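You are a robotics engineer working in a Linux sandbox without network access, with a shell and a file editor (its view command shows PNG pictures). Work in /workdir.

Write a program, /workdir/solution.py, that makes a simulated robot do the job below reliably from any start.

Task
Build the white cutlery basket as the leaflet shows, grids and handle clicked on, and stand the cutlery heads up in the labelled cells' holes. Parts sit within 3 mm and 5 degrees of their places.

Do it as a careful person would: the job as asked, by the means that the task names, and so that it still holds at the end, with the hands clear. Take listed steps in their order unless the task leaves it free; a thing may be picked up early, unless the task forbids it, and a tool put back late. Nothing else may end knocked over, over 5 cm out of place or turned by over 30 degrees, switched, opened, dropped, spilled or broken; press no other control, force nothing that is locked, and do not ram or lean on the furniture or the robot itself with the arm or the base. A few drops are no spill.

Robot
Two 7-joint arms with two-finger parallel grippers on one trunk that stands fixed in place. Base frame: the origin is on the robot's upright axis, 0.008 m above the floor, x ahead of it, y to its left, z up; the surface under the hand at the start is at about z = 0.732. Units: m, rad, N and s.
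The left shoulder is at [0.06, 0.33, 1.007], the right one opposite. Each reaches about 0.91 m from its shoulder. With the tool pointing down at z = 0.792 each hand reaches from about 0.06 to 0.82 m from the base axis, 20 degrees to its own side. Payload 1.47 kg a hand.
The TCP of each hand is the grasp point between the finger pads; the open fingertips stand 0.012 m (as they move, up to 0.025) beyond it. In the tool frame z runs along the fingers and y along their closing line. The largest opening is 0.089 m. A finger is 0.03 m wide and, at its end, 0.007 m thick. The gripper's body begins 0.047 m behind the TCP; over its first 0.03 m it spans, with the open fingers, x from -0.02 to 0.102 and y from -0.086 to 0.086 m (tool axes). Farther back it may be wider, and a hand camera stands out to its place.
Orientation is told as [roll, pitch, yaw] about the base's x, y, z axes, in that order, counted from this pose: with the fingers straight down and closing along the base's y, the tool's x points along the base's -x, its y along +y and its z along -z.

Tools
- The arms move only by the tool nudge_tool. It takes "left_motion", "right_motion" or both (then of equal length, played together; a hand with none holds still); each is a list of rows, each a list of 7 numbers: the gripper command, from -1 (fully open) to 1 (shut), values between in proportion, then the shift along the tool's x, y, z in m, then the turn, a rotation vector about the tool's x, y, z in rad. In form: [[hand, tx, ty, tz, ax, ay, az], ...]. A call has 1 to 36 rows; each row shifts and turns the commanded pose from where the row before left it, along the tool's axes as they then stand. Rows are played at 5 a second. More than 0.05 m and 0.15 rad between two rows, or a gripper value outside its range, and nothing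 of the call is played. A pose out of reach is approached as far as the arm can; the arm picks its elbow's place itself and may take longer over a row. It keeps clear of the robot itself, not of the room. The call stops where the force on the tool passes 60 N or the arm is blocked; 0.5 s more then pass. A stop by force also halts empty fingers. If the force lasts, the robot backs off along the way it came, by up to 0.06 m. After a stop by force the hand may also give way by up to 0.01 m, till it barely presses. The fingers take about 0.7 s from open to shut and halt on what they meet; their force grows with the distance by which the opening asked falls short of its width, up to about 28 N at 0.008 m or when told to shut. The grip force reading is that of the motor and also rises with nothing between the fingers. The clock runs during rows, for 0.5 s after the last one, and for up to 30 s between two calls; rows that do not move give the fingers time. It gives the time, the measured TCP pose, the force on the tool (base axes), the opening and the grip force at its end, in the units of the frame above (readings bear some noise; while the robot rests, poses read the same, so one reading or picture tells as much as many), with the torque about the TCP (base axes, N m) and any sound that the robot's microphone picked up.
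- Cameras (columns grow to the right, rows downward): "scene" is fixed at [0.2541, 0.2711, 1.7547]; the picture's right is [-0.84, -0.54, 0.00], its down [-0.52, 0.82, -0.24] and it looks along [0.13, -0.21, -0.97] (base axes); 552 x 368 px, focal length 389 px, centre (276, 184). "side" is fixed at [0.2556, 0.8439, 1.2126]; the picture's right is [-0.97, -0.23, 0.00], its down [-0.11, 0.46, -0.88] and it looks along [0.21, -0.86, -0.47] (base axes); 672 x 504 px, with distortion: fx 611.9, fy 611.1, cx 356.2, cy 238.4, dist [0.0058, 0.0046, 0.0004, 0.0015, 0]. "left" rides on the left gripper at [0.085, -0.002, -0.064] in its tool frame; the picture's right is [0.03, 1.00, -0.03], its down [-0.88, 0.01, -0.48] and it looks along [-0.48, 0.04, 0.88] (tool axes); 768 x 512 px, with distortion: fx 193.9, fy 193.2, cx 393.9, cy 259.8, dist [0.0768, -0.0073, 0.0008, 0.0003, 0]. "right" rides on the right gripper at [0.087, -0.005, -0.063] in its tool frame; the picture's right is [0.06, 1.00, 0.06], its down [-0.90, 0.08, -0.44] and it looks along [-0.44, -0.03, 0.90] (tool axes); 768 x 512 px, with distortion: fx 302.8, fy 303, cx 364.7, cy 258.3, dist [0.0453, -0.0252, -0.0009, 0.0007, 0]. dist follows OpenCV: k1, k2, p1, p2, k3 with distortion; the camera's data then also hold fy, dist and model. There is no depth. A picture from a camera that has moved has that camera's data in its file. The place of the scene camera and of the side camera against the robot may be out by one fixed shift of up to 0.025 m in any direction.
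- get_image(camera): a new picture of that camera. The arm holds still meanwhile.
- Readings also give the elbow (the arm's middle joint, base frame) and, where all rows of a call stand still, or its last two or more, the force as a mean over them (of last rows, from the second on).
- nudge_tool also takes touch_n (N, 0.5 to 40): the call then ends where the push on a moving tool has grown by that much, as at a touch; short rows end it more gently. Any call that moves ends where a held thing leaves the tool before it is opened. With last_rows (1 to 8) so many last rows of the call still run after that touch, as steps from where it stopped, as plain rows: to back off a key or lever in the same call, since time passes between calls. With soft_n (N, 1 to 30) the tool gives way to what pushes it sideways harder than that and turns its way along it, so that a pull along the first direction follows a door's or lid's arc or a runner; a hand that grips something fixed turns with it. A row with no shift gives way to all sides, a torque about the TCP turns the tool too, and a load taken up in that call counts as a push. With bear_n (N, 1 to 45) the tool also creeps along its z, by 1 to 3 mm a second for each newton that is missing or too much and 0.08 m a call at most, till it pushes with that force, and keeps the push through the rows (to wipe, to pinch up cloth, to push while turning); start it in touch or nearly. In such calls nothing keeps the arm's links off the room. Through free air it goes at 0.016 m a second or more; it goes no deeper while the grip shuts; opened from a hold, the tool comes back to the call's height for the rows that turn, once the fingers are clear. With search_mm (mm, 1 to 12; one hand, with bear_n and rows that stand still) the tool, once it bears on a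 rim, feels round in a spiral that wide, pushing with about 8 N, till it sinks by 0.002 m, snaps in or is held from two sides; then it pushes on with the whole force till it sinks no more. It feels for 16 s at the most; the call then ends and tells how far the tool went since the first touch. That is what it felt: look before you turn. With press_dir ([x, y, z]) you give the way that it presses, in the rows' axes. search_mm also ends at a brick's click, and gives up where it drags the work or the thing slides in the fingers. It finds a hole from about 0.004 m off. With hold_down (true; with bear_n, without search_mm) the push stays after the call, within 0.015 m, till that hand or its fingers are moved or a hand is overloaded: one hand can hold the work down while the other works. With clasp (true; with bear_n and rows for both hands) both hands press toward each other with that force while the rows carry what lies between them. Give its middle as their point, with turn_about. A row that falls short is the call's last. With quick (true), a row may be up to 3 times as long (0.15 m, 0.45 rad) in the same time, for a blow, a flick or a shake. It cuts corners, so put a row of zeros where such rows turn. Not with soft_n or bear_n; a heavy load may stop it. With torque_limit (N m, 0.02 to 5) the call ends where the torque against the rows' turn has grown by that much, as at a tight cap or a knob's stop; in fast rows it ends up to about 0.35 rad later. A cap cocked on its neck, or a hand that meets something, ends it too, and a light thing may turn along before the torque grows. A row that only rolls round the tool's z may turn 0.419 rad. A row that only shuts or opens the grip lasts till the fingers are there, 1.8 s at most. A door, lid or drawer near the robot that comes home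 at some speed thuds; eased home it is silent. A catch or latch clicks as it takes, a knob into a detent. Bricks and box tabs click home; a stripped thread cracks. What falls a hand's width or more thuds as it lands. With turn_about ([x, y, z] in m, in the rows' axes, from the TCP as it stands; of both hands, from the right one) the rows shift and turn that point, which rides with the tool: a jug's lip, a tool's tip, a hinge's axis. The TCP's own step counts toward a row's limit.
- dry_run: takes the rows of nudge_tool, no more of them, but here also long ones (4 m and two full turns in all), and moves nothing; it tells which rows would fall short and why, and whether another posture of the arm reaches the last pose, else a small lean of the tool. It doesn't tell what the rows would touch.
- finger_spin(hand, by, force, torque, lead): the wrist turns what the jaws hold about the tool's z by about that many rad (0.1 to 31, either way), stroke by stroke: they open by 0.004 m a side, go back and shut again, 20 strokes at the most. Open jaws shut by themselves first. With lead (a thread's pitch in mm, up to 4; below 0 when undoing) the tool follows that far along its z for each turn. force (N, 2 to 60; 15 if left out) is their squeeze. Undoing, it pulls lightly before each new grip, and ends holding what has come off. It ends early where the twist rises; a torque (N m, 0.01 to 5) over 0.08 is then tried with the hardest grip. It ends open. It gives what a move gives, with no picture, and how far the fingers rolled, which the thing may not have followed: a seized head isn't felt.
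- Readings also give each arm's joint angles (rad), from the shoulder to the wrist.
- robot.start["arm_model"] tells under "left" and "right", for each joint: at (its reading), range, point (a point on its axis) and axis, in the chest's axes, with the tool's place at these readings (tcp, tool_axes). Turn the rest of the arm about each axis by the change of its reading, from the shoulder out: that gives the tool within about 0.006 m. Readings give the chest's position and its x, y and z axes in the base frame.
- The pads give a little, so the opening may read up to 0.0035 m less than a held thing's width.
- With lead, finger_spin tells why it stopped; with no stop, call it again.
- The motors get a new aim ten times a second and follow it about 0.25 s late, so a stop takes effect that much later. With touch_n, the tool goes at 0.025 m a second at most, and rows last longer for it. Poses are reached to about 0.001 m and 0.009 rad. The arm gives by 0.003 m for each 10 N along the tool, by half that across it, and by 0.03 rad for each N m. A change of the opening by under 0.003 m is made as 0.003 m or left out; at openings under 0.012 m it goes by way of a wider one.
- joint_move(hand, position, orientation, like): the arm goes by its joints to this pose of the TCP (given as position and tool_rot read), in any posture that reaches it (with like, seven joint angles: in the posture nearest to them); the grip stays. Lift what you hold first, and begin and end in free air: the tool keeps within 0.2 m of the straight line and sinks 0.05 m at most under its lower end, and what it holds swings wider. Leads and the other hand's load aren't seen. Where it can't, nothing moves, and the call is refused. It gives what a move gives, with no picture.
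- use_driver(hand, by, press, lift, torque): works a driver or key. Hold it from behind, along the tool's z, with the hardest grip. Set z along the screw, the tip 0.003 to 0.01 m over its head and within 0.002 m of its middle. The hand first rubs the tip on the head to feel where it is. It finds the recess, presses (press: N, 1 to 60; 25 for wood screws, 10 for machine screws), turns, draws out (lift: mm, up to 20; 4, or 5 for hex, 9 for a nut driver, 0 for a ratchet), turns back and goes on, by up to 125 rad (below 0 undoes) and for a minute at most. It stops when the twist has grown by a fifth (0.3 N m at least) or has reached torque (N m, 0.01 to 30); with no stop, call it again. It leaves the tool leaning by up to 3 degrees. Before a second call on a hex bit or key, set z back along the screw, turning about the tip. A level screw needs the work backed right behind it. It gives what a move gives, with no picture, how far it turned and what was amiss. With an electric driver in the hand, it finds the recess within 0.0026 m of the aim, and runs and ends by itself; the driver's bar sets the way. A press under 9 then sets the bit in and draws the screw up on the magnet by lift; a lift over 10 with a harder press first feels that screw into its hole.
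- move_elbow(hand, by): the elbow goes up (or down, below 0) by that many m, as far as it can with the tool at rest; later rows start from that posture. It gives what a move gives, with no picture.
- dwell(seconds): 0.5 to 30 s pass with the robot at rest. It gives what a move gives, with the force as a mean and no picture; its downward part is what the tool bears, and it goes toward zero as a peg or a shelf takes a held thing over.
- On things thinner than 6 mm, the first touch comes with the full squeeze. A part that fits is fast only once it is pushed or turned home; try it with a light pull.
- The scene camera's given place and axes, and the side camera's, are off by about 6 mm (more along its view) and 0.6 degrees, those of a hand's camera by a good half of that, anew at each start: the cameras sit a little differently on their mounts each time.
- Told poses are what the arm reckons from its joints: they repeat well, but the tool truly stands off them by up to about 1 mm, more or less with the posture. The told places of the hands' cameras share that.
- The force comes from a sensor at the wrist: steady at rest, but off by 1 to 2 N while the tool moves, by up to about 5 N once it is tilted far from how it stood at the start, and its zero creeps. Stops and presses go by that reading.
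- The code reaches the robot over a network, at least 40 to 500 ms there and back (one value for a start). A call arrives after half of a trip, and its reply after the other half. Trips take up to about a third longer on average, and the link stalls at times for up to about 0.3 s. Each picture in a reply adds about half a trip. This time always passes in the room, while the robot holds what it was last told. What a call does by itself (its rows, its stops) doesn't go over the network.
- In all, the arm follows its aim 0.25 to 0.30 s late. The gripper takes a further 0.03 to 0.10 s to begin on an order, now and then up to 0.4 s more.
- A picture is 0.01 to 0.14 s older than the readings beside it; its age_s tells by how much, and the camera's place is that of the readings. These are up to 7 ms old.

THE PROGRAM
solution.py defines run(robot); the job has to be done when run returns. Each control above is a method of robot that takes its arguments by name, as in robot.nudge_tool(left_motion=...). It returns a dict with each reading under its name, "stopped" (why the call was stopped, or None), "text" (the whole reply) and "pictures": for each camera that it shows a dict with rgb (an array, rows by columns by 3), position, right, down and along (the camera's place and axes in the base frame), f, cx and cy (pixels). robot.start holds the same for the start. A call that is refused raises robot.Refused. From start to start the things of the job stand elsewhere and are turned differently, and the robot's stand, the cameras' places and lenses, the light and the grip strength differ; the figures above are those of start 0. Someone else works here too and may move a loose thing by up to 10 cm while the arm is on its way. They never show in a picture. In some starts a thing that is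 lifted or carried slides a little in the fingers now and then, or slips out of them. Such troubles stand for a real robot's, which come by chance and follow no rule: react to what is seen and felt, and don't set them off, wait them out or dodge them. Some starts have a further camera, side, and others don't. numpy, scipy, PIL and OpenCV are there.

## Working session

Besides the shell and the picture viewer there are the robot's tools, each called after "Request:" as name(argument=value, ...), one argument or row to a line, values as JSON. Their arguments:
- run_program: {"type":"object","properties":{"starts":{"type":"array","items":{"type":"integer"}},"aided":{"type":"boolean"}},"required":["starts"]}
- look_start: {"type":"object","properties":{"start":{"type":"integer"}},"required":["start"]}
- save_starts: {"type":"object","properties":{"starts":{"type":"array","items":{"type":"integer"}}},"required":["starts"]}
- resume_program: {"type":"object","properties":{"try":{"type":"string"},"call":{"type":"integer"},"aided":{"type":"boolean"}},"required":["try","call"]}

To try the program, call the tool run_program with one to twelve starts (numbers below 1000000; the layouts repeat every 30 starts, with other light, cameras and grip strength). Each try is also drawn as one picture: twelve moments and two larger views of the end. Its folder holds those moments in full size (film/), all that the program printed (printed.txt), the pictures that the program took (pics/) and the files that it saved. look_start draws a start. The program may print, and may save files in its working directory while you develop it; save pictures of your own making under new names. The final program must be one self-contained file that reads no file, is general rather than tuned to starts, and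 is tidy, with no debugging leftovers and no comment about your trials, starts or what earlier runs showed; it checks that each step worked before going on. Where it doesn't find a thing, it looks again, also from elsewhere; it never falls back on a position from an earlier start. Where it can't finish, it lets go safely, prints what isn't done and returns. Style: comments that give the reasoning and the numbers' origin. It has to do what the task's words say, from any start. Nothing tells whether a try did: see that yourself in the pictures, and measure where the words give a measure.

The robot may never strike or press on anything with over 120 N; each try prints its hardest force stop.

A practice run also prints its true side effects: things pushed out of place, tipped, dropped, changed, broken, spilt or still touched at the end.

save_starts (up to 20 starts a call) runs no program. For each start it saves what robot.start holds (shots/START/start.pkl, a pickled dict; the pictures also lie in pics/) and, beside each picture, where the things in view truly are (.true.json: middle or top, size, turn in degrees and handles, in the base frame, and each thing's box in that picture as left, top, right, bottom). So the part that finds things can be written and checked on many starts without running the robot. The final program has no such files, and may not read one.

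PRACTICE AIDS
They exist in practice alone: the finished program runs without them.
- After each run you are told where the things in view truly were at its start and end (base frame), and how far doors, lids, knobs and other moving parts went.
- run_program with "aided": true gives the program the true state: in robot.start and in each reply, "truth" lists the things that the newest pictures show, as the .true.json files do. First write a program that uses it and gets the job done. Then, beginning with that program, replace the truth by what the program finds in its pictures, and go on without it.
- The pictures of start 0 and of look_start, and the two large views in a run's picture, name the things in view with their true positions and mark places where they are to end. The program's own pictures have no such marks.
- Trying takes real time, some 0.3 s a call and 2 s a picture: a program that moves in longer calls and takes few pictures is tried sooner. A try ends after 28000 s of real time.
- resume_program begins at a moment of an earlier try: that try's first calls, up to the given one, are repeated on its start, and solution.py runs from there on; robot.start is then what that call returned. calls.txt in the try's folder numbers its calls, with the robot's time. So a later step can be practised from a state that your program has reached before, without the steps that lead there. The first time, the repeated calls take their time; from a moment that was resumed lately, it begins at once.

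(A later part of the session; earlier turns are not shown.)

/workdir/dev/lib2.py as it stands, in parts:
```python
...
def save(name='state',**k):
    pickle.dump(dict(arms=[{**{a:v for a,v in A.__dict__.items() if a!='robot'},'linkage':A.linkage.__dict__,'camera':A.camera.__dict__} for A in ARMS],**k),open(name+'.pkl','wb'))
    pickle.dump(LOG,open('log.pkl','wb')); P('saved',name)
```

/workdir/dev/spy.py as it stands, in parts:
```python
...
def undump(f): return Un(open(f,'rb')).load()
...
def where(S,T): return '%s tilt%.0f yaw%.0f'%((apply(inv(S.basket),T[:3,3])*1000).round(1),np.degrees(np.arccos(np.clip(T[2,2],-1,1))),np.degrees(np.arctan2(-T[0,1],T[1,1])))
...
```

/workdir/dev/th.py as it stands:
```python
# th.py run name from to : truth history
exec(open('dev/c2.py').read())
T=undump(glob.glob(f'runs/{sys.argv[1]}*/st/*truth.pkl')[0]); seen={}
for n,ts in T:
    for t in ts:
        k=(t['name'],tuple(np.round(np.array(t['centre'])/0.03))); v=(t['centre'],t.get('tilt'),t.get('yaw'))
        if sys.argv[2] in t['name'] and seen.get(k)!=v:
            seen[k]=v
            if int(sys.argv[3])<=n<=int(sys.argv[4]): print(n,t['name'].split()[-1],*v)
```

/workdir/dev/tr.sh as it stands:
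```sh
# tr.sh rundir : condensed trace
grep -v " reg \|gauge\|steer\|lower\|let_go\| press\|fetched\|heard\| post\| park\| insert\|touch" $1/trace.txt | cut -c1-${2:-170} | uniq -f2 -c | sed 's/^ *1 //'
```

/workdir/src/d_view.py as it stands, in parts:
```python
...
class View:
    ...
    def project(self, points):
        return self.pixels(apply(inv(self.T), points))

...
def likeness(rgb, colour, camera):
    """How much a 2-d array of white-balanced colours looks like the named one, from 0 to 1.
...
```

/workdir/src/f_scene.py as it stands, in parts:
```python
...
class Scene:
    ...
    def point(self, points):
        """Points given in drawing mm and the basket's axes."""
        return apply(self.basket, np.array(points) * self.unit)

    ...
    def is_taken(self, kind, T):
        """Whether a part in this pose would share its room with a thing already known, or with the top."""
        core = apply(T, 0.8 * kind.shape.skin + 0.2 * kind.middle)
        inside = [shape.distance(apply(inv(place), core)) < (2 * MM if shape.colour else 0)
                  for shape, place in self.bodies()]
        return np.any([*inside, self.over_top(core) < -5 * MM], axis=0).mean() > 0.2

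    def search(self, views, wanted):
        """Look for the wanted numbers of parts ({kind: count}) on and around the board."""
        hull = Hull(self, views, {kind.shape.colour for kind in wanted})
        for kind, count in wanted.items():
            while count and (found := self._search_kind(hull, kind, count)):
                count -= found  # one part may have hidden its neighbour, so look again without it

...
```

```bash
cd /workdir && sed -n '/^276 .*PLAN/,/^493/p' runs/055_start358/trace.txt | cut -c1-190; echo; bash dev/tr.sh runs/055_start354 200 | sed -n '/PLAN spoon/,/^763/p'
```

```text
276 450s PLAN grid left cost 0.91 at [ -8.2 271.6   0.4] tilt1 yaw5 open 66.48 to [  0.  -82.7  73.5] tilt0 yaw-175 h 0.0 cpu 1.79
283 463s  post True [ 98. 154. 191.] cpu 0.3
291 476s fetched gap 50.4/50.5 t 90:176 [ 0.2  0.1 -0.1]; t 96:153 ; t 95:183 [ 0.1  0.4 -0.3]; t 90:90 ; t 96:183 [ 0.2 -0.2 -0.5];
301 495s  reg 82:168/36:51 [ 0.18 -1.37  0.44] [-0.1  0.1 -0.4] [ 0.  -0.1 -0. ]
301 495s gauge [ 0.89 -2.51 23.89] r[0.5 0.1 0.3] F[-0.4  0.4 -0.3] gap50.4 slid [-0.7  0.1  0.5] [-0.1  0.7 -0.2] 90:149/63:62 1 cpu 0.26
302 498s  steer [ 0.44 -0.19 14.77] r[ 0.  -0.1 -0.2] F[-0.3  0.4 -0.3] gap50.4 
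304 498s  reg 83:150/41:42 [ 0.15 -1.15  0.16] [-0.  -0.2 -0.3] [0.  0.2 0.1]
304 498s gauge [ 0.4  -1.28 14.62] r[-0.1 -0.3 -0.2] F[-0.3  0.4 -0.3] gap50.4 slid [-0.6  0.   0.5] [-0.3  0.5 -0.2] 85:150/64:62 1 cpu 0.24
305 500s  steer [ 0.3  -1.27 14.72] r[-0.1 -0.3 -0.2] F[-0.3  0.3 -0.4] gap50.4 
307 506s  lower [ 0.38 -0.58  4.52] r[-0.1 -0.1 -0.1] F[-0.6  0.2  0.7] gap50.4 False
310 508s  reg 84:175/35:44 [-0.62 -0.02  0.09] [ 0.  -0.2 -0.2] [0.  0.2 0.1]
310 508s gauge [ 0.2  -0.85 16.64] r[ 0.  -0.  -0.1] F[-0.4  0.2 -0.7] gap50.4 slid [-0.6  0.1  0.4] [-0.2  0.5 -0.2] 80:150/63:63 1 cpu 0.27
312 512s  steer [ 0.04  0.68 14.64] r[ 0.  -0.  -0.1] F[-0.2  0.2 -0.5] gap50.4 
314 518s  lower [0.49 1.25 4.24] r[ 0.  -0.1 -0. ] F[-0.5  0.3  1. ] gap50.4 False
317 520s  reg 83:154/52:41 [-0.21 -0.21  0.1 ] [ 0.  -0.3 -0.3] [-0.   0.3  0.2]
317 520s gauge [ 0.96  2.53 16.86] r[ 0.2 -0.2 -0. ] F[-0.1  0.5 -0.7] gap50.4 slid [-0.7  0.1  0.5] [-0.3  0.7 -0.3] 83:149/79:62 1 cpu 0.23
319 524s  steer [-0.23 -0.93 14.56] r[-0.1  0.3 -0. ] F[-0.6  0.2 -0.3] gap50.4 
321 524s  reg 76:150/53:43 [ 0.25 -1.69  0.28] [-0.   0.2 -0.2] [ 0.  -0.1 -0.1]
321 524s gauge [-0.19 -2.26 14.72] r[ 0.1  0.3 -0.1] F[-0.6  0.2 -0.3] gap50.4 slid [-0.5  0.1 -0.1] [-0.2  0.9 -0.2] 84:150/66:63 1 cpu 0.24
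322 526s  steer [ 0.09 -0.78 14.8 ] r[-0.3  0.  -0. ] F[-0.6  0.3 -0.5] gap50.4 
324 526s  reg 72:145/46:41 [ 0.04 -0.32  0.16] [-0.   0.2 -0. ] [ 0.  -0.2 -0.1]
324 526s gauge [-0.02 -0.88 14.87] r[-0.2  0.  -0.2] F[-0.6  0.3 -0.5] gap50.4 slid [-0.4  0.1 -0.4] [-0.1  0.9 -0.1] 84:150/65:63 1 cpu 0.24
325 528s  steer [-0.02 -0.88 14.87] r[-0.2  0.  -0.2] F[-0.6  0.1 -0.5] gap50.4 
327 535s  lower [-0.41  0.43  4.47] r[ 0.2 -0.1 -0.1] F[-0.4  0.3  0.5] gap50.4 False
330 537s  reg 75:163/44:39 [-0.05 -0.15  0.18] [-0.   0.2 -0. ] [ 0.  -0.2 -0.1]
330 537s gauge [-1.11  1.8  16.83] r[ 0.3 -0.2 -0.1] F[-0.4  0.  -0.5] gap50.4 slid [-0.8  0.4 -0.3] [-0.2  0.9 -0.2] 83:148/70:61 1 cpu 0.24
332 540s  steer [ 0.26  0.96 14.98] r[-0.1  0.3 -0.1] F[-0.6  0.1 -0.4] gap50.4 
334 540s  reg 77:161/46:39 [ 0.22 -0.12  0.17] [0.  0.2 0. ] [-0.  -0.2 -0.1]
334 540s gauge [ 0.1   1.35 14.59] r[-0.   0.4 -0.2] F[-0.6  0.1 -0.4] gap50.4 slid [-0.2  0.  -0.2] [-0.2  1.  -0. ] 76:149/66:63 1 cpu 0.23
336 543s  steer [ 0.6   1.37 14.97] r[-0.2 -0.4  0.4] F[-0.6  0.3 -0.8] gap50.4 
338 550s  lower [-0.46  1.04  4.09] r[-0.  -0.3  0.1] F[-0.6  0.6  0.6] gap50.4 False
341 552s  reg 72:161/46:41 [ 0.08 -0.21  0.17] [0.  0.3 0.1] [-0.  -0.2 -0.2]
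341 552s gauge [ 0.09  1.08 17.2 ] r[-0.5 -0.5  0.1] F[-0.5  0.5 -0.5] gap50.4 slid [-0.3  0.1 -0.5] [-0.1  0.9  0. ] 84:149/67:63 1 cpu 0.24
342 554s  steer [-0.95  0.74 15.77] r[ 0.  -0.2  0. ] F[-0.5  0.4 -0.2] gap50.4 
344 561s  lower [-0.84  0.68  4.6 ] r[-0.3 -0.4  0.1] F[-0.9  0.6  0.9] gap50.4 False
347 562s  reg 71:161/40:41 [-0.06  0.1   0.06] [0.  0.2 0.1] [-0.  -0.2 -0.1]
347 562s gauge [-1.13  1.16 17.53] r[-0.3 -0.4  0.2] F[-0.5  0.4 -0.4] gap50.4 slid [-0.5  0.3 -0.6] [-0.1  0.9 -0.1] 82:149/58:62 1 cpu 0.22
349 566s  steer [ 0.8  -0.22 14.85] r[ 0.1 -0.1  0.2] F[-0.7  0.2 -0.3] gap50.4 
351 566s  reg 75:164/46:39 [-0.04 -0.07 -0.06] [0.  0.2 0.3] [-0.  -0.2 -0.2]
351 566s gauge [ 0.62 -0.09 14.84] r[ 0.2 -0.1  0.1] F[-0.7  0.2 -0.3] gap50.4 slid [-0.3  0.1 -0.6] [-0.1  0.9  0. ] 77:149/72:63 1 cpu 0.22
352 568s  steer [ 0.71 -0.2  14.74] r[ 0.2 -0.1  0.1] F[-0.6  0.2 -0.3] gap50.4 
354 575s  lower [1.26 0.09 4.29] r[0.3 0.3 0.2] F[-0.7  0.   1. ] gap50.4 False
357 576s  reg 80:159/50:41 [0.11 0.06 0.04] [0.1 0.2 0.1] [-0.1 -0.2 -0.2]
357 576s gauge [ 0.98  0.35 16.87] r[0.7 0.6 0.3] F[-0.7  0.5 -0.6] gap50.4 slid [-0.7 -0.2 -0.5] [-0.1  0.9 -0. ] 85:148/69:61 1 cpu 0.22
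358 578s  steer [-0.79 -1.26 15.59] r[0.2 0.3 0.3] F[-0.7  0.1 -0.2] gap50.4 
360 585s  lower [-1.08 -0.33  4.04] r[0.5 0.1 0.3] F[-0.5  0.2  0.3] gap50.4 False
363 587s  reg 76:157/44:43 [-0.2  -0.08 -0.02] [0.  0.2 0.2] [-0.  -0.2 -0.2]
363 587s gauge [-0.96  0.41 16.71] r[1.  0.4 0.7] F[-0.5  0.7 -0.5] gap50.4 slid [-0.2  0.3 -0.5] [-0.1  0.9  0.1] 79:150/67:63 1 cpu 0.31
364 589s  steer [ 0.74  1.22 15.58] r[0.6 0.2 0.2] F[-0.6  0.5 -0.3] gap50.4 
366 589s  reg 74:155/46:39 [-0.06  0.1  -0.03] [0.  0.2 0.2] [-0.  -0.2 -0.1]
366 589s gauge [ 0.61  1.37 15.96] r[0.6 0.1 0.3] F[-0.6  0.5 -0.3] gap50.4 slid [-0.2  0.2 -0.8] [-0.2  0.9 -0. ] 80:150/66:63 1 cpu 0.25
368 592s  steer [ 1.84  0.95 15.06] r[-0.1  0.2 -0.2] F[-0.6  0.5 -0.1] gap50.4 
370 592s  reg 72:147/46:39 [0.3  0.05 0.09] [0.1 0.2 0.1] [-0.1 -0.1 -0.1]
370 592s gauge [ 1.67  0.62 15.05] r[-0.2  0.3 -0.2] F[-0.6  0.5 -0.1] gap50.4 slid [-0.5 -0.1 -0.8] [-0.1  0.8  0.1] 83:150/62:63 1 cpu 0.26
371 594s  steer [ 1.68  0.72 15.05] r[-0.2  0.3 -0.2] F[-0.6  0.5 -0.1] gap50.4 
373 594s  reg 71:145/48:39 [ 0.06 -0.    0.08] [0.1 0.2 0.1] [-0.1 -0.1 -0.1]
373 594s gauge [ 1.66  0.75 15.11] r[-0.1  0.4 -0.2] F[-0.6  0.5 -0.1] gap50.4 slid [-0.6 -0.1 -0.9] [0.  0.9 0.1] 82:148/68:61 1 cpu 0.27
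374 596s  steer [ 1.65  0.65 15.11] r[-0.1  0.4 -0.2] F[-0.5  0.5 -0.2] gap50.4 
376 604s  lower [1.43 2.44 4.5 ] r[0.1 0.  0.3] F[-0.3  0.2  0.5] gap50.4 False
379 605s  reg 78:166/39:38 [ 0.45 -0.14 -0.05] [0.  0.2 0.2] [-0.1 -0.2 -0.2]
379 605s gauge [ 2.73  3.51 17.18] r[ 0.1 -0.1  0.2] F[-0.3  0.3 -0.4] gap50.4 slid [-0.2  0.1 -0.8] [-0.1  0.9  0. ] 80:149/65:64 1 cpu 0.25
381 608s  steer [-0.8   1.22 15.28] r[ 0.1 -0.1  0.2] F[-0.2  0.2 -0.3] gap50.4 
383 608s  reg 74:145/52:39 [ 0.16  0.05 -0.02] [0.  0.2 0.2] [-0.  -0.2 -0.2]
383 608s gauge [-0.73  0.86 15.24] r[-0.  -0.1  0.1] F[-0.2  0.2 -0.3] gap50.4 slid [-0.5  0.  -0.6] [-0.   0.7  0.1] 81:149/66:61 1 cpu 0.23
384 610s  steer [-0.83  0.87 15.34] r[-0.  -0.1  0.1] F[-0.4  0.2 -0.4] gap50.4 
386 618s  lower [-0.89  1.51  4.39] r[-0.2  0.1 -0.1] F[-0.4  0.5  0.6] gap50.4 False
389 619s  reg 74:159/48:39 [-0.41 -0.06 -0.01] [0.  0.2 0.2] [-0.  -0.2 -0.2]
389 619s gauge [-1.34  1.92 16.87] r[-0.1  0.   0.2] F[-0.7  0.5 -0.6] gap50.4 slid [-0.2  0.1 -0.7] [-0.1  0.8  0. ] 79:149/69:63 1 cpu 0.25
390 621s  steer [ 1.43 -0.84 16.07] r[-0.1  0.   0.2] F[-0.5  0.2 -0.2] gap50.4 
392 621s  reg 76:168/46:41 [-0.2   0.08  0.01] [0.1 0.2 0.2] [-0.  -0.2 -0.2]
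392 621s gauge [ 1.5  -1.1  15.92] r[-0.1 -0.   0.3] F[-0.5  0.2 -0.2] gap50.4 slid [-0.5  0.3 -0.5] [-0.1  0.8 -0. ] 80:150/69:63 1 cpu 0.25
393 623s  steer [ 1.39 -1.19 15.92] r[-0.1 -0.   0.3] F[-0.6  0.2 -0.2] gap50.4 
395 623s  reg 75:168/52:43 [ 0.    0.07 -0.02] [0.1 0.2 0.2] [-0.1 -0.2 -0.2]
395 623s gauge [ 1.37 -1.16 15.94] r[-0.2 -0.   0.2] F[-0.6  0.2 -0.2] gap50.4 slid [-0.5  0.3 -0.5] [-0.1  0.7  0. ] 79:150/70:62 1 cpu 0.25
396 625s  steer [ 1.47 -1.17 15.94] r[-0.2 -0.   0.2] F[-0.6  0.1 -0.3] gap50.4 
398 625s  reg 78:168/46:43 [-0.   -0.03  0.04] [0.1 0.2 0.2] [-0.1 -0.2 -0.2]
398 625s gauge [ 1.3  -1.02 16.04] r[-0.1  0.   0.2] F[-0.6  0.1 -0.3] gap50.4 slid [-0.4  0.2 -0.6] [-0.1  0.8  0. ] 79:150/69:63 1 cpu 0.26
399 628s  steer [ 1.3  -1.02 16.14] r[-0.1  0.   0.2] F[-0.5  0.  -0.1] gap50.4 
401 634s  lower [ 0.99 -0.68  4.16] r[ 0.3  0.  -0.1] F[-0.3  0.3  0.1] gap50.4 False
402 636s TROUBLE the grid did not go in teal 79:150/69:63;
411 656s  lower [ 0.09  0.04 -1.41] r[ 0.2 -0.2  0.1] F[-1.   1.2  1.7] gap50.4 False
414 662s  let_go [ 0.09  0.04 -1.41] r[ 0.2 -0.2  0.1] F[-0.4  0.2  0.1] gap60.9 
435 688s  park left
470 737s  reg 91:392/94:356/91:370/96:314/85:343/89:333/93:335/92:347 [-0.25  4.34 -1.74] [-0.2 -0.4  0.1] [-0.1 -0.1  0.4]
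470 737s  park right
477 785s REFUSED joint_move left  [ 1.38 -0.46  0.39  1.71  0.45  1.56  0.49] [-0.15 -0.01  1.26]
478 787s TROUBLE no free way for the left hand teal 79:150/69:63;
493 824s search 3 {'grid': 1} -> 12 cpu 1.57

531 860s PLAN spoon right cost 0.0 at [-144.8 -205.6   18.4] tilt90 yaw-170 open 27.31 to [ 0.  20.8  3.7] tilt0 yaw-170 h 39.0 cpu 2.44
573 934s locate spoon [-0.8  0.5 -0.6] [-0.  -0.8  5.3] 76:53/90:76 ('true', 0, 5) cpu 2.24
573 934s  finish left 0.0 44.44 cpu 0.65
597 977s square True [5.1]
599 977s locate spoon [-1.2  0.3 -0.4] [-0.1 -0.9 -0.8] 87:52/89:76 ('true', 0, 0) cpu 2.1
622 1007s search 4 {'spoon': 1} -> 11 cpu 1.14
645 1036s search 4 {'spoon': 1} -> 11 cpu 0.92
669 1067s search 4 {'spoon': 1} -> 11 cpu 0.95
689 1091s search 4 {'spoon': 1} -> 11 cpu 0.97
711 1119s search 4 {'spoon': 1} -> 11 cpu 0.87
711 1119s TROUBLE no spoon was found red 45:47/52:73; red 45:46/30:69;
737 1152s search 4 {'spoon': 1} -> 11 cpu 1.3
763 1185s search 4 {'spoon': 1} -> 12 cpu 3.82
763 1185s PLAN spoon right cost 0.0 at [-145.  -326.9    8.9] tilt84 yaw-162 open 21.31 to [  0.  -20.8   3.7] tilt0 yaw-170 h 43.0 cpu 3.3
801 1256s TROUBLE the spoon has slid too far in the fingers red 15:34/40:28; red 23:32/62:38;
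819 1283s locate spoon [ 0.3  0.1 -0.2] [-0.1 -0.5 -0.3] 71:53/80:37 ('true', 0, -1) cpu 2.18
819 1283s  finish right 0.0 44.44 cpu 0.88
841 1324s square True [5.1]
843 1324s locate spoon [ 0.5  0.6 -0.3] [-0.   1.4 -0.2] 85:50/90:65 ('true', 2, 0) cpu 1.96
843 1324s PLAN teaspoon right cost 0.0 at [-150.2 -351.8   17.9] tilt90 yaw-170 open 39.31 to [  0.  -64.5   3.7] tilt0 yaw-170 h 43.0 cpu 1.99
882 1393s locate teaspoon [ 0.4  0.6 -0.2] [ 1.5 -0.5 13.6] 70:31/72:33 ('true', 1, 14) cpu 1.89
882 1393s  finish right 0.49 44.44 cpu 0.66
904 1433s square True [5.1]
906 1433s locate teaspoon [-0.9  0.4 -1. ] [ 0.4 -0.7 -1.7] 78:32/85:40 ('true', 1, -1) cpu 1.83
906 1433s PLAN teaspoon right cost 0.2 at [-145.8 -242.5   17.5] tilt89 yaw-170 open 39.31 to [   0.  -106.1    3.7] tilt0 yaw-170 h 39.0 cpu 3.34
942 1496s locate teaspoon [-0.1  0.5 -0.5] [ -0.5  -0.6 -15.3] 74:24/84:52 ('true', 0, -15) cpu 2.24
942 1496s  finish right 0.0 44.44 cpu 0.7
967 1541s square True [5.1]
969 1541s locate teaspoon [-0.8  1.  -1.2] [-0.5 -1.7  0.4] 68:23/84:43 ('true', 0, -1) cpu 2.04
986 1565s locate fork [ 0.5 -0.7  0. ] [ 0.2 -0.  -4.8] 86:46/77:39 ('true', 0, 0) cpu 1.78
986 1565s locate fork [0.3 0.  0.3] [-0.1 -0.1 -4.7] 73:42/79:41 ('true', 0, 0) cpu 1.75
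986 1565s locate spoon [-0.6 -0.  -0.4] [-0.2 -1.1  0.1] 78:44/82:45 ('true', 0, 0) cpu 2.12
986 1565s locate spoon [-1.   0.2 -0.1] [-0.2 -1.3 -0.4] 79:43/82:48 ('true', 0, 0) cpu 2.08
986 1565s locate teaspoon [-0.   0.5 -0.7] [ 0.3 -1.1 -6.6] 70:27/74:33 ('true', 1, -1) cpu 1.97
986 1565s locate teaspoon [-0.8  1.3 -0.7] [-0.8 -2.2 -0.1] 75:27/78:38 ('true', 0, -1) cpu 2.0
1000 1598s end 150.98
```

```bash
cd /workdir && cat src/f_scene.py
```

```text
# ----------------------------------------------------------------------------------------------
# The scene: where the basket and the parts are
# ----------------------------------------------------------------------------------------------

# The right pose of a part puts 0.7 or more of its edge points on edges, a wrong one under 0.5.
FOUND = 0.6
WIDE_SEARCH = (20, 10, 5, 2.5, 1.5), 0.02  # reaches and expected slide for a basket that has been moved


class Part:
    def __init__(self, kind, T):
        self.kind, self.T, self.seated = kind, T, False

    @property
    def middle(self):
        return apply(self.T, self.kind.middle)

    def bodies(self, T=None):
        return [(shape, self.T if T is None else T) for shape in (self.kind.shape, self.kind.head) if shape]


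@functools.cache
def probes(shape):
    """Points inside a shape, points about 8 mm outside it, and its corners."""
    random, boxes = np.random.default_rng(0), shape.boxes
    inside = np.vstack([c + (h + 0.4 * r - MM) * random.uniform(-1, 1, (60 // len(boxes), 3)) for c, h, r in boxes])
    outside = random.choice(shape.skin, 4000) + random.normal(0, 0.008, (4000, 3))
    return (inside, outside[abs(shape.distance(outside) - 0.008) < 0.002][:80],
            np.vstack([c + (h + r) * lattice(*[(-1, 1)] * 3) for c, h, r in boxes]))


class Hull:
    """Cells of space, each with the share of the pictures that show a given colour there."""

    CELL = 0.003

    def __init__(self, scene, views, colours):
        self.scene, self.views, self.filled = scene, views, None
        self.frame, self.cells = scene.basket @ shift(-0.26, -0.55, -0.014), (142, 376, 50)
        self.points = in_batches(lambda index: apply(self.frame, index * self.CELL).astype(np.float32),
                                 lattice(*(np.arange(count, dtype=np.int16) for count in self.cells)))
        x, y, z = (apply(inv(scene.basket), self.points) / scene.unit).T
        self.over_rim = (abs(x) < RIM[0] / 2 + 50) & (abs(y) < RIM[1] / 2 + 20) & (z > RIM[2] - 20 * (abs(x) < 20))
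        tallies = {colour: np.zeros((2, len(self.points)), np.float16) for colour in colours}
        for view in views:
            self._vote(view, tallies)
        self.shares = {colour: (votes / np.maximum(voters, 2.5)) ** 2 for colour, (votes, voters) in tallies.items()}

    def _vote(self, view, tallies):
        def pixel_numbers(points):
            seen = apply(inv(view.T), points).astype(np.float32)
            uv = view.pixels(seen).round().astype(np.int32)
            numbers = np.where(view.holds(uv), uv[:, 1] * view.rgb.shape[1] + uv[:, 0], -1)
            return np.where(seen[:, 2] < deepest.flat[numbers], numbers, -1)

        depths, table = view.depths(self.scene.bodies()), Shape().box((-30, 0, -12), (390, 1150, 1))
        deepest = np.minimum(depths, 0.75 * self.CELL * view.focal[0])  # or its pixels are too coarse
        bare = (cv2.erode(depths, np.ones((5, 5))) == 1) & (view.depths([(table, self.scene.basket)]) < 1)
        pixels = in_batches(pixel_numbers, self.points)
        cells, pixels = np.flatnonzero(pixels >= 0), pixels[pixels >= 0]
        # Grey is like shaded white and yellow like wood, so they count against a bare top or over the rim
        # only. There, grey counts in full where it is darker than the basket.
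        set_off = bare.ravel()[pixels] | self.over_rim[cells]
        rgb = cv2.GaussianBlur(view.rgb, (0, 0), 0.7) * view.camera.gain
        for colour, (votes, voters) in tallies.items():
            like = likeness(rgb, colour, view.camera)
            if colour == "grey":
                like *= np.maximum(bare, ramp(brightness(rgb) / view.camera.white, 1.0, 0.7).clip(0.4))
            like = cv2.morphologyEx(like, cv2.MORPH_CLOSE, np.ones((5, 5)))  # over slits and meshes
            alike = [body for body in self.scene.bodies() if body[0].colour == colour]
            like[view.depths(alike) < 1] *= 0.6  # a known part of this colour would look the same
            counts = set_off if colour in ("grey", "yellow") else True
            votes[cells] += like.ravel()[pixels] * counts
            voters[cells] += counts

    def fill(self, colour):
        """Take in a colour, except in and next to the things that are known already."""
        self.filled = self.shares[colour].astype(np.float32)
        layers = self.filled.reshape(self.cells)
        layers[-1] = layers[..., -1] = 0  # the last layers stand for all that is beyond them
        cells = np.flatnonzero(self.filled > 0.2)
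        for shape, T in self.scene.bodies():
            self.filled[cells[shape.distance(apply(inv(T), self.points[cells])) < self.CELL]] = 0.2

    def at(self, points):
        index = np.moveaxis(apply(inv(self.frame), points) / self.CELL + 0.5, -1, 0).astype(int)
        return self.filled[np.ravel_multi_index(index, self.cells, mode="clip")]

    def score(self, kind, places, axes, laid=0.1):
        """How well the part, with its middle in these places, lies within the colour while its surroundings don't.

        Resting on the top counts too, and so does standing there as it was laid out.
        """
        core, halo, corners = (places[:, None] + (points - kind.middle) @ axes.transpose(0, 2, 1)
                               for points in probes(kind.shape))
        gap = abs(self.scene.over_top(corners).min(1))
        return (self.at(core).mean(1) - 0.9 * self.at(halo).mean(1) + 0.2 * ramp(gap, 0.015, 0)
                + laid * ramp(axes[:, 2] @ kind.laid[2], 0.95, 1) * (gap < 0.025))

    def guesses(self, kind):
        """Poses in which the part scores well, best first.

        Most trials stand as the part was laid out; the others lie on another face or are tilted
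        anyhow, as a part that fell may be.
        """
        score = functools.partial(self.score, kind)
        random, seeds = np.random.default_rng(0), self.points[self.filled > 0.35].astype(float)
        if len(seeds) < 20:
            return []
        axes = np.concatenate([np.tile(kind.laid, (20000, 1, 1)),
                               Rotation.from_quat(random.normal(size=(8000, 4))).as_matrix(),
                               np.tile(Rotation.create_group("O").as_matrix(), (500, 1, 1))])
        places, axes = random.choice(seeds, len(axes)), rot(random.uniform(0, 2 * np.pi, (len(axes), 1)) * EZ) @ axes
        # Only the best trial in each 15 mm square goes on, so that no single part crowds out the rest.
        scores = in_batches(score, places, axes)
        order = np.argsort(-scores)
        best = order[np.sort(np.unique(places[order, :2] // 0.015, axis=0, return_index=True)[1])[:120]]
        places, axes, scores = places[best], axes[best], scores[best]
        for step, size in enumerate(np.geomspace(1, 0.15, 600)):
            # Every other step tries any turn about one of the part's own axes.
            turned = (axes @ rot(random.uniform(-np.pi, np.pi, (len(axes), 1)) * np.eye(3)[step % 3]) if step % 2
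                      else rot(random.normal(0, size * np.array([0.06, 0.06, 0.15]), places.shape)) @ axes)
            tried = (places + random.normal(0, 0.004 * size, places.shape), turned)
            tried += (score(*tried),)
            better = tried[2] > scores
            places[better], axes[better], scores[better] = (values[better] for values in tried)
        return [pose(places[i], axes[i]) @ pose(-kind.middle) for i in np.argsort(-scores) if scores[i] > 0.25]


class Scene:
    def __init__(self, basket, scale):
        self.basket, self.unit = basket, scale * MM
        self.shape, self.holders, self.kinds = basket_shape(scale), board_shape(scale), kit(scale)
        self.parts, self.lost, self.doubted, self.sure = [], [], [], True

    def lose(self, part):
        """Forget where a part is, but for a place to start looking."""
        if part in self.parts:
            self.parts.remove(part)
            self.lost.append(part.middle * [1, 1, 0] + EZ * self.basket[2, 3])
            self.doubted.append(part.middle)

    def point(self, points):
        """Points given in drawing mm and the basket's axes."""
        return apply(self.basket, np.array(points) * self.unit)

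    def bodies(self, *without):
        return [(self.shape, self.basket), (self.holders, self.basket),
                *(body for part in self.parts if part not in without for body in part.bodies())]

    def over_top(self, points, border=0.002):
        """Heights over the board (taken wider by the border) or, beside it, over the table."""
        x, y, z = np.moveaxis(apply(inv(self.basket), points), -1, 0)
        depth, length, height = BOARD * self.unit
        return z + height * ((abs(x - BOARD_X * self.unit) > depth / 2 + border) | (abs(y) > length / 2 + border))

    def is_on_basket(self, part):
        x, y, z = apply(inv(self.basket), part.middle) / self.unit
        return abs(x) < RIM[0] and abs(y) < RIM[1] / 2 and z > 0.8 * RIM[2]

    def free_depth(self):
        """The leaflet leans back from 0.16 m or more behind the basket, and from behind any part that lies there."""
        return max([0.14] + [apply(inv(self.basket) @ part.T, part.kind.shape.skin)[:, 0].max()
                             for part in self.parts if self.over_top(part.middle) < 0.03]) + 0.02

    def settled(self, kind, T):
        """Heights are what the cameras tell worst, and nothing lies deeper than the top."""
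        return raised(T, max(0, -self.over_top(apply(T, kind.shape.skin), border=-0.005).min()))

    def move_basket(self, T):
        for part in self.parts:
            if part.seated:
                part.T = T @ inv(self.basket) @ part.T
        self.basket = T

    def register(self, views, reaches=(4, 2, 1.2), slide=0.002):
        """Find the basket anew, for the board slides easily, and make the pictures agree on it.

        Returns the counts of fitting and of showing edge points. Clicked-on parts count as basket.
        """
        def moves(x):
            slid = self.basket @ pose(x[:3], rot(EZ * x[3])) @ inv(self.basket)
            return slid, [view.tool @ nudged(off) @ inv(view.tool) for view, off in zip(views, x[4:].reshape(-1, 6))]

        def placing(x):
            slid, offs = moves(x)
            return [inv(off @ view.T) @ slid @ T for view, off in zip(views, offs) for _, T, _ in anchors]

        fast = [part for part in self.parts if part.seated and part.kind.snaps]
        covers = [body for part in self.parts for body in part.bodies()]
        # A grid is flush with the rim, so it is taken a little larger to be sure that it covers it.
        covers += [(part.kind.shape, part.T @ shift(d, d, -MM)) for part in fast for d in (-MM, MM)]
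        anchors = [(self.shape, self.basket, covers)] + [(part.kind.shape, part.T, self.bodies(part)) for part in fast]
        x, counts = fit_edges([(view, shape, others) for view in views for shape, _, others in anchors],
                              placing, [slide, slide, 0.0003, 3 * slide] + len(views) * TOOL_ERROR, reaches)
        if share(counts) > FOUND:
            slid, offs = moves(x)
            self.move_basket(slid @ self.basket)
            for view, off in zip(views, offs):
                view.told = off @ view.told
        return counts

    def follow(self, views):
        """Register the pictures, searching wider if the basket isn't where it was.

        A short stretch of rim proves nothing, as half of its edges may be lost in the hand's shadow.
        """
        counts = self.register(views)
        if counts[:, 1].sum() > 200 and share(counts) < FOUND and share(self.register(views, *WIDE_SEARCH)) < 0.45:
            self.sure = False
            raise Trouble("the basket is no longer where it was")

    def learn_colours(self, views):
        """White is taken from the shaded inside of the basket's top band, which never glares."""
        band = self.point(lattice((-22.5, 22.5), range(-115, 116, 5), (74, 77)))
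        board = self.point(lattice(range(-180, 100, 14), range(-360, 361, 14), [0]))
        table = self.point(lattice(range(-180, 100, 14), (-440, -410, 410, 440), [-BOARD[2]]))
        for camera in {view.camera for view in views}:
            own = [view for view in views if view.camera is camera]
            white = np.median(sample(own, band, self.bodies()), axis=0)
            camera.white = white.mean()
            camera.gain *= camera.white / white
            camera.wood, camera.table = (np.median(sample(own, p, self.bodies()), axis=0) for p in (board, table))

    def read_labels(self, views):
        """Each kind of cutlery's cell (y in drawing mm): its label has the colour of its handle."""
        def shown(kind, y):
            label = self.point(lattice([-RIM[0] / 2], np.arange(y - 25, y + 25), range(69, 78, 2)))
            return sum(likeness(view.colours(view.project(label)[None]), kind.shape.colour, view.camera)[0]
                       @ view.shows(label, self.bodies()) for view in views)

        cutlery = [kind for kind in self.kinds if kind.head]
        scores = {(kind, y): shown(kind, y) for kind in cutlery for y in (CELL_Y, 0, -CELL_Y)}
        return max((list(zip(cutlery, cells)) for cells in itertools.permutations((CELL_Y, 0, -CELL_Y))),
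                   key=lambda pairs: sum(scores[pair] for pair in pairs))

    def fit_head(self, kind, T, views, others, rolls):
        """Roll a piece of cutlery about its round handle till its head's outline fits."""
        fits = [fit_pose(kind.head, T @ turn(EZ, roll), views, others, (3, 1.5, 1),
                         (0.002, 0.0005, 0.001, 0.002, 0.002, 0.3), shift(z=ROD * self.unit)) for roll in rolls]
        head, counts = max(fits, key=lambda fit: fit[1][:, 0].sum() * share(fit[1]))
        across = T[:3, :3].T @ head[:3, 0]
        return T @ turn(EZ, np.arctan2(across[1], across[0])), share(counts)

    def fit_part(self, kind, T, views, reaches, others):
        T, counts = fit_pose(kind.shape, T, views, others, reaches, [0.005] * 3 + [0.1] * 3, pose(kind.middle))
        return T, share(counts)

    def sharpen(self, kind, T, views, others):
        """From a rough pose to an exact one and its share of fitting edges, by the six best pictures."""
        seen = [view.shows(apply(T, kind.shape.skin[::5]), others).mean() * view.focal[0]
                / norm(view.T[:3, 3] - apply(T, kind.middle)) for view in views]
        views = [views[i] for i in np.argsort(seen)[-6:]]
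        T, quality = self.fit_part(kind, T, views, (8, 4, 2), others)
        if quality < 0.6 * FOUND:
            return T, quality
        # End over end, a grid or a round handle has almost the same outline, and edges a few mm
        # apart are easily taken for each other: so start afresh from there while that fits better.
        flip = about(kind.middle, turn(EY, np.pi))
        if kind.head:
            ways = [way @ turn(EZ, np.arctan2(way[2, 1], way[2, 0])) for way in (T, T @ flip)]
            return max((self.fit_head(kind, way, views, others, (0, 0.6, -0.6)) for way in ways),
                       key=lambda fit: fit[1])[0], quality
        for _ in range(3):
            up = np.round(T[2, :3])
            heights = kind.shape.skin @ up
            level = T @ about(kind.shape.skin[heights > heights.max() - MM].mean(0), turn(np.cross(up, T[2, :3]), 1))
            ways = [T, T @ flip, level] + [level @ pose(0.0035 * way) for way in (EY, -EY, EZ, -EZ)]
            ways += [T @ pose(0.009 * way) for way in (EX, -EX, EZ, -EZ) if quality < 0.8]
            before = quality
            T, quality = max((self.fit_part(kind, way, views, (4, 2, 1.5), others) for way in ways),
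                             key=lambda fit: fit[1] + 0.02 * fit[0][2, 2])
            if quality < before + 0.03:
                break
        return T, quality

    def is_taken(self, kind, T):
        """Whether a part in this pose would share its room with a thing already known, or with the top."""
        core = apply(T, 0.8 * kind.shape.skin + 0.2 * kind.middle)
        inside = [shape.distance(apply(inv(place), core)) < (2 * MM if shape.colour else 0)
                  for shape, place in self.bodies()]
        return np.any([*inside, self.over_top(core) < -5 * MM], axis=0).mean() > 0.2

    def search(self, views, wanted):
        """Look for the wanted numbers of parts ({kind: count}) on and around the board."""
        hull = Hull(self, views, {kind.shape.colour for kind in wanted})
        for kind, count in wanted.items():
            while count and (found := self._search_kind(hull, kind, count)):
                count -= found  # one part may have hidden its neighbour, so look again without it

    def _search_kind(self, hull, kind, count):
        hull.fill(kind.shape.colour)
        found, missed = 0, []
        for guess in hull.guesses(kind):
            if found == count or len(missed) > 25:
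                break
            if self.is_taken(kind, guess) or any(kind.offset(guess, T) < 0.008 for T in missed):
                continue
            T, quality = self.sharpen(kind, guess, hull.views, self.bodies())
            # The edges of the rim or the leaflet may make up an outline, so the colour has to agree,
            # all the more where a part has been sought in vain before.
            middle = apply(T, kind.middle)
            needed = 1.05 if any(norm(middle - place) < 0.03 for place in self.doubted) else 0.9
            score = hull.score(kind, middle[None], T[None, :3, :3], laid=0.5)[0]
            if quality > max(FOUND, needed - score / 2) and not self.is_taken(kind, T):
                self.parts.append(Part(kind, self.settled(kind, T)))
                found += 1
            else:
                missed.append(guess)
        return found
```

```bash
cd /workdir && ls runs/055_start354/st | grep search; python3 dev/th.py 055_start354 'red spoon' 0 770 | head -20; cat dev/t61.py; sed -n 1,40p dev/c2.py; head -12 runs/055_start354/trace.txt | cut -c1-200
```

```text
111_search.pkl
133_search.pkl
153_search.pkl
622_search.pkl
645_search.pkl
669_search.pkl
689_search.pkl
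711_search.pkl
737_search.pkl
763_search.pkl
1 spoon [0.625, -0.301, 0.762] 90 -80.0
1 spoon [0.607, -0.193, 0.762] 90 -80.0
554 spoon [0.606, -0.193, 0.787] 90 -80.0
555 spoon [0.607, -0.193, 0.868] 90 -80.0
556 spoon [0.586, -0.217, 0.872] 87 -87.0
557 spoon [0.586, -0.227, 0.897] 74 -97.0
558 spoon [0.593, -0.214, 0.939] 55 -109.0
559 spoon [0.596, -0.169, 0.988] 35 -112.0
560 spoon [0.578, -0.101, 1.032] 15 -103.0
561 spoon [0.531, -0.021, 1.062] 0 -84.0
562 spoon [0.531, -0.022, 1.062] 0 -84.0
563 spoon [0.621, 0.039, 0.945] 0 -84.0
566 spoon [0.621, 0.039, 0.933] 0 -84.0
567 spoon [0.621, 0.039, 0.912] 0 -84.0
568 spoon [0.621, 0.039, 0.879] 0 -84.0
570 spoon [0.621, 0.039, 0.84] 0 -75.0
586 spoon [0.621, 0.039, 0.84] 0 -81.0
588 spoon [0.621, 0.039, 0.84] 0 -80.0
# plan a transfer for what a saved search finds
exec(open('dev/c2.py').read())
import pickle
for f in sys.argv[1:]:
    d,n=f.split(':'); S,V,w=undump('runs/%s/st/%03d_search.pkl'%(d,int(n))); S.search(V,w); p=S.parts[-1]
    class R: start=pickle.load(open('shots/0/start.pkl','rb'))
    rig=Rig(R); rig.scene=S; print(f,where(S,p.T@pose(p.kind.middle)),S.free_depth())
    for rest in p.kind.rests:
        t0=time.time(); pl=plan_transfer(rig,[p],lay_bys(S,p,rest),[]); print(pl and (pl.arm.name,pl.grip.cost,pl.pick.opening),time.time()-t0)
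exec(open('dev/common.py').read()); exec(open('dev/spy.py').read())
def truth(d):
    f=glob.glob(d+'/st/*truth.pkl'); T={}
    for n,ts in (undump(f[0]) if f else []):
        for t in ts: T[t['name'],tuple(np.round(t['centre'],2))]=t
    return list(T.values())
def drawfit(v,shape,T,others,size=(250,250),pad=12,reach=1.5):
    M=inv(v.T)@T; e=find_edges(v,shape,M,others,reach); P=v.pixels(apply(M,e.points)); A=v.pixels(apply(M,shape.skin if shape.boxes else e.points)); A=A[v.holds(A)]
    if not len(A): return np.zeros((size[1],size[0],3),'u1')
    lo=np.maximum(A.min(0)-pad,0).astype(int); hi=np.minimum(A.max(0)+pad,v.rgb.shape[1::-1]).astype(int); zoom=min(size[0]/(hi-lo)[0],size[1]/(hi-lo)[1])
    im=cv2.resize(v.rgb[lo[1]:hi[1],lo[0]:hi[0]]*v.camera.gain,None,fx=zoom,fy=zoom,interpolation=cv2.INTER_CUBIC).clip(0,255).astype('u1')
    err=np.sum(P*e.normals,1)-e.places
    for p,a,w,r in zip((P-lo+0.5)*zoom-0.5,err,e.clarity,e.reach): cv2.circle(im,(int(p[0]*16),int(p[1]*16)),18,(255,0,0) if w<=0.2 else (0,255,0) if abs(a)<r/2 else (255,0,255),-1,cv2.LINE_AA,4)
    return im
def centre(p):
    H=max(s.skin[:,2].max() for s,_ in p.bodies()); return apply(p.T,[0,0,H/2])
def fixv(V):
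    for v in V:
        if not hasattr(v,'tool'): v.tool=v.blinds[0 if v.hand=='left' else 1][1]
    return V
46 56s !! posture differs [-0.22 -0.    0.08  2.22  0.55  0.85 -0.43] [0.098, 0.002, -0.232, 2.215, 0.548, 0.853, -0.431]
55 66s  park right
106 129s  park left
111 135s calib 8 10 [624.96  18.6  744.29] k 1.0099 0.98 cpu 10.15
111 135s search 18 {'grid': 3, 'handle': 1, 'fork': 2, 'spoon': 2, 'teaspoon': 2, 'divider': 2} -> 11 cpu 18.26
133 189s search 4 {'spoon': 1} -> 11 cpu 4.78
145 208s !! posture differs [-0.82 -0.    0.49  2.29  0.87  0.92 -0.8 ] [-0.508, -0.005, 0.182, 2.295, 0.867, 0.922, -0.803]
153 217s search 4 {'spoon': 1} -> 11 cpu 0.93
153 217s PLAN divider left cost 0.0 at [-38.6 174.8   0.2] tilt1 yaw10 open 32.04 to [ 0.  42.7  3.7] tilt0 yaw-170 h 0.0 cpu 0.19
165 236s  post True [ 65. 103. 256.] cpu 0.24
173 247s fetched gap 3.9/4.0 g 75:39 [-0.5  0.1 -0. ]; g 82:42 [-1.1 -0.3 -0. ]; t 95:149 ; t 97:166 ; t 95:95 ; t 90:91 ; g 85:57 ; g 79:56 [-0.3 -0.1 -0. ];
184 267s  reg 98:381/97:315 [ 0.21  0.16 -0.13] [-0.1  0.   0.6] [ 0.1 -0.  -0.5]
```

```bash
cd /workdir && cat > dev/t71.py <<'E'
exec(open('dev/c2.py').read())
for f in sys.argv[1:]:
    d,n=f.split(':'); S,V,w=undump('runs/%s/st/%03d_search.pkl'%(d,int(n)))
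    o=Scene.sharpen
    def sh(self,kind,T,views,others):
        r=o(self,kind,T,views,others)
        if kind.name==os.environ.get('K','spoon'): print('  guess',where(S,T),'->',where(S,r[0]),round(r[1],2),'taken',S.is_taken(kind,r[0]))
        return r
    Scene.sharpen=sh
    S.search(V,w); Scene.sharpen=o
    print(f,[(p.kind.name,where(S,p.T)) for p in S.parts if p.kind.head and not p.seated])
    ims=[cv2.resize((v.rgb*v.camera.gain).clip(0,255).astype('u1'),None,fx=1,fy=1) for v in V[-4:]]
    Image.fromarray(np.vstack([np.hstack(ims[:2]),np.hstack(ims[2:])])).save('/tmp/a.png')
E
python3 dev/t71.py 055_start354:111 055_start354:133 055_start354:153 2>&1 | cut -c1-400
```

```text
  guess [ -35.  -211.6    7.4] tilt82 yaw4 -> [-144.8 -205.6   17.7] tilt90 yaw-170 0.88 taken False
  guess [-173.7 -331.5    5.7] tilt84 yaw-161 -> [-173.9 -316.8   16.7] tilt89 yaw-169 0.59 taken False
  guess [ -15.8 -336.8    5.5] tilt83 yaw-4 -> [ -13.5 -322.7   11.2] tilt86 yaw1 0.55 taken False
  guess [-175.1 -323.8    9.2] tilt92 yaw-173 -> [-174.  -317.6   16.1] tilt91 yaw-172 0.46 taken False
055_start354:111 [('fork', '[-145.2 -169.1   17.4] tilt90 yaw-170'), ('fork', '[-146.1 -278.8   17.6] tilt90 yaw-170'), ('spoon', '[-144.8 -205.6   17.7] tilt90 yaw-170'), ('teaspoon', '[-146.  -242.7   16.7] tilt89 yaw-170'), ('teaspoon', '[-150.4 -352.2   17.4] tilt90 yaw-170')]
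Traceback (most recent call last):
  File "/workdir/dev/t71.py", line 13, in <module>
    Image.fromarray(np.vstack([np.hstack(ims[:2]),np.hstack(ims[2:])])).save('/tmp/a.png')
    ^^^^^
NameError: name 'Image' is not defined
```

```bash
cd /workdir && cat > dev/t72.py <<'E'
exec(open('dev/c2.py').read())
d,n=sys.argv[1].split(':'); col=sys.argv[2]; S,V,w=undump('runs/%s/st/%03d_search.pkl'%(d,int(n)))
rows=[]
for v in [v for v in V if v.hand=='right'][-4:]:
    rgb=cv2.GaussianBlur(v.rgb,(0,0),0.7)*v.camera.gain; L=likeness(rgb,col,v.camera)
    c=v.project(S.point([[-70,-280,17]]))[0].astype(int); x0=int(np.clip(c[0]-150,0,468)); y0=int(np.clip(c[1]-150,0,212))
    a=rgb[y0:y0+300,x0:x0+300].clip(0,255).astype('u1'); b=(np.dstack([L]*3)[y0:y0+300,x0:x0+300]*255).astype('u1')
    rows.append(np.vstack([a,b]))
    print(v.camera.gain,v.camera.wood,v.camera.white)
cv2.imwrite('/tmp/a.png',cv2.resize(np.hstack(rows),None,fx=1.25,fy=1.25)[...,::-1])
E
python3 dev/t72.py 055_start354:133 red; grep -n "def likeness" -A28 src/d_view.py; grep -n "HUES\b" src/*.py | head
```

```text
112:def likeness(rgb, colour, camera):
113-    """How much a 2-d array of white-balanced colours looks like the named one, from 0 to 1.
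114-
115-    The table is greenish and the wood yellowish, so grey, teal and yellow are judged against them.
116-    """
117-    def hue_near(degrees, spread):
118-        return ramp(abs((hue - degrees + 180) % 360 - 180), spread + 6, spread - 2)
119-
120-    if colour == "black":
121-        return ramp(brightness(rgb), 90, 50)
122-    hue, saturation, value = cv2.split(cv2.cvtColor(rgb.astype(np.float32), cv2.COLOR_RGB2HSV))
123-    own, table, wood = (tint(c, colour, camera) for c in (rgb, camera.table, camera.wood))
124-    if colour == "grey":
125-        tinged = np.maximum(excess(rgb, 0, 2) / excess(camera.wood, 0, 2),
126-                            excess(rgb, 1, 0) / excess(camera.table, 1, 0))
127-        return ramp(tinged, 0.8, 0.4) * ramp(saturation, 0.4, 0.25) * ramp(value / brightness(camera.wood), 1.1, 0.8)
128-    if colour == "teal":
129-        return hue_near(187, 23) * ramp(own - max(table, 0.05), 0.04, 0.12)
130-    if colour == "yellow":
131-        return hue_near(52, 14) * ramp(own - wood, 0.08, 0.2)
132-    return hue_near({"blue": 226, "red": 352}[colour], 20) * ramp(saturation, 0.2, 0.38) * ramp(value, 20, 40)
133-
134-
135-Edges = collections.namedtuple("Edges", "points normals places clarity lengths reach")
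136-
137-
138-def find_edges(view, shape, seen_as, others, reach):
139-    """Look up to `reach` mm across each visible model edge for the picture's edge.
140-Traceback (most recent call last):
  File "/workdir/dev/t72.py", line 10, in <module>
    cv2.imwrite('/tmp/a.png',cv2.resize(np.hstack(rows),None,fx=1.25,fy=1.25)[...,::-1])
                                        ~~~~~~~~~^^^^^^
    return _nx.concatenate(arrs, 1, dtype=dtype, casting=casting)
           ~~~~~~~~~~~~~~~^^^^^^^^^^^^^^^^^^^^^^^^^^^^^^^^^^^^^^^
ValueError: need at least one array to concatenate
```

View /tmp/a.png

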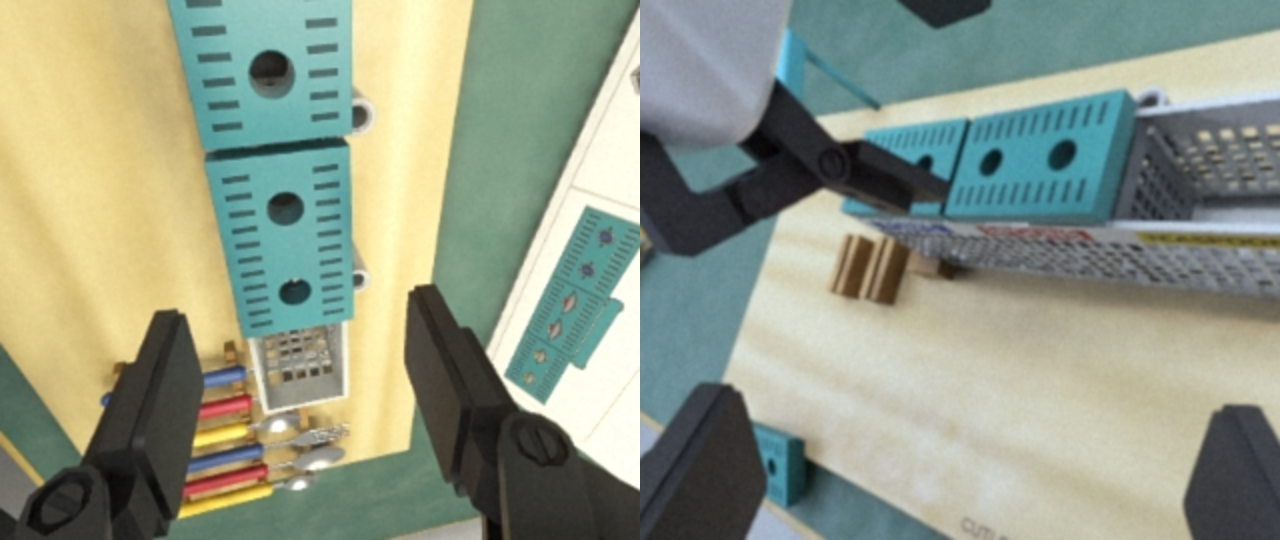

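```bash
cd /workdir && python3 dev/t72.py 055_start354:153 red
```

```text
[0.95 1.01 1.05] [186.72 171.29 131.41] 133.17773
[0.95 1.01 1.05] [186.72 171.29 131.41] 133.17773
[0.95 1.01 1.05] [186.72 171.29 131.41] 133.17773
[0.95 1.01 1.05] [186.72 171.29 131.41] 133.17773
```

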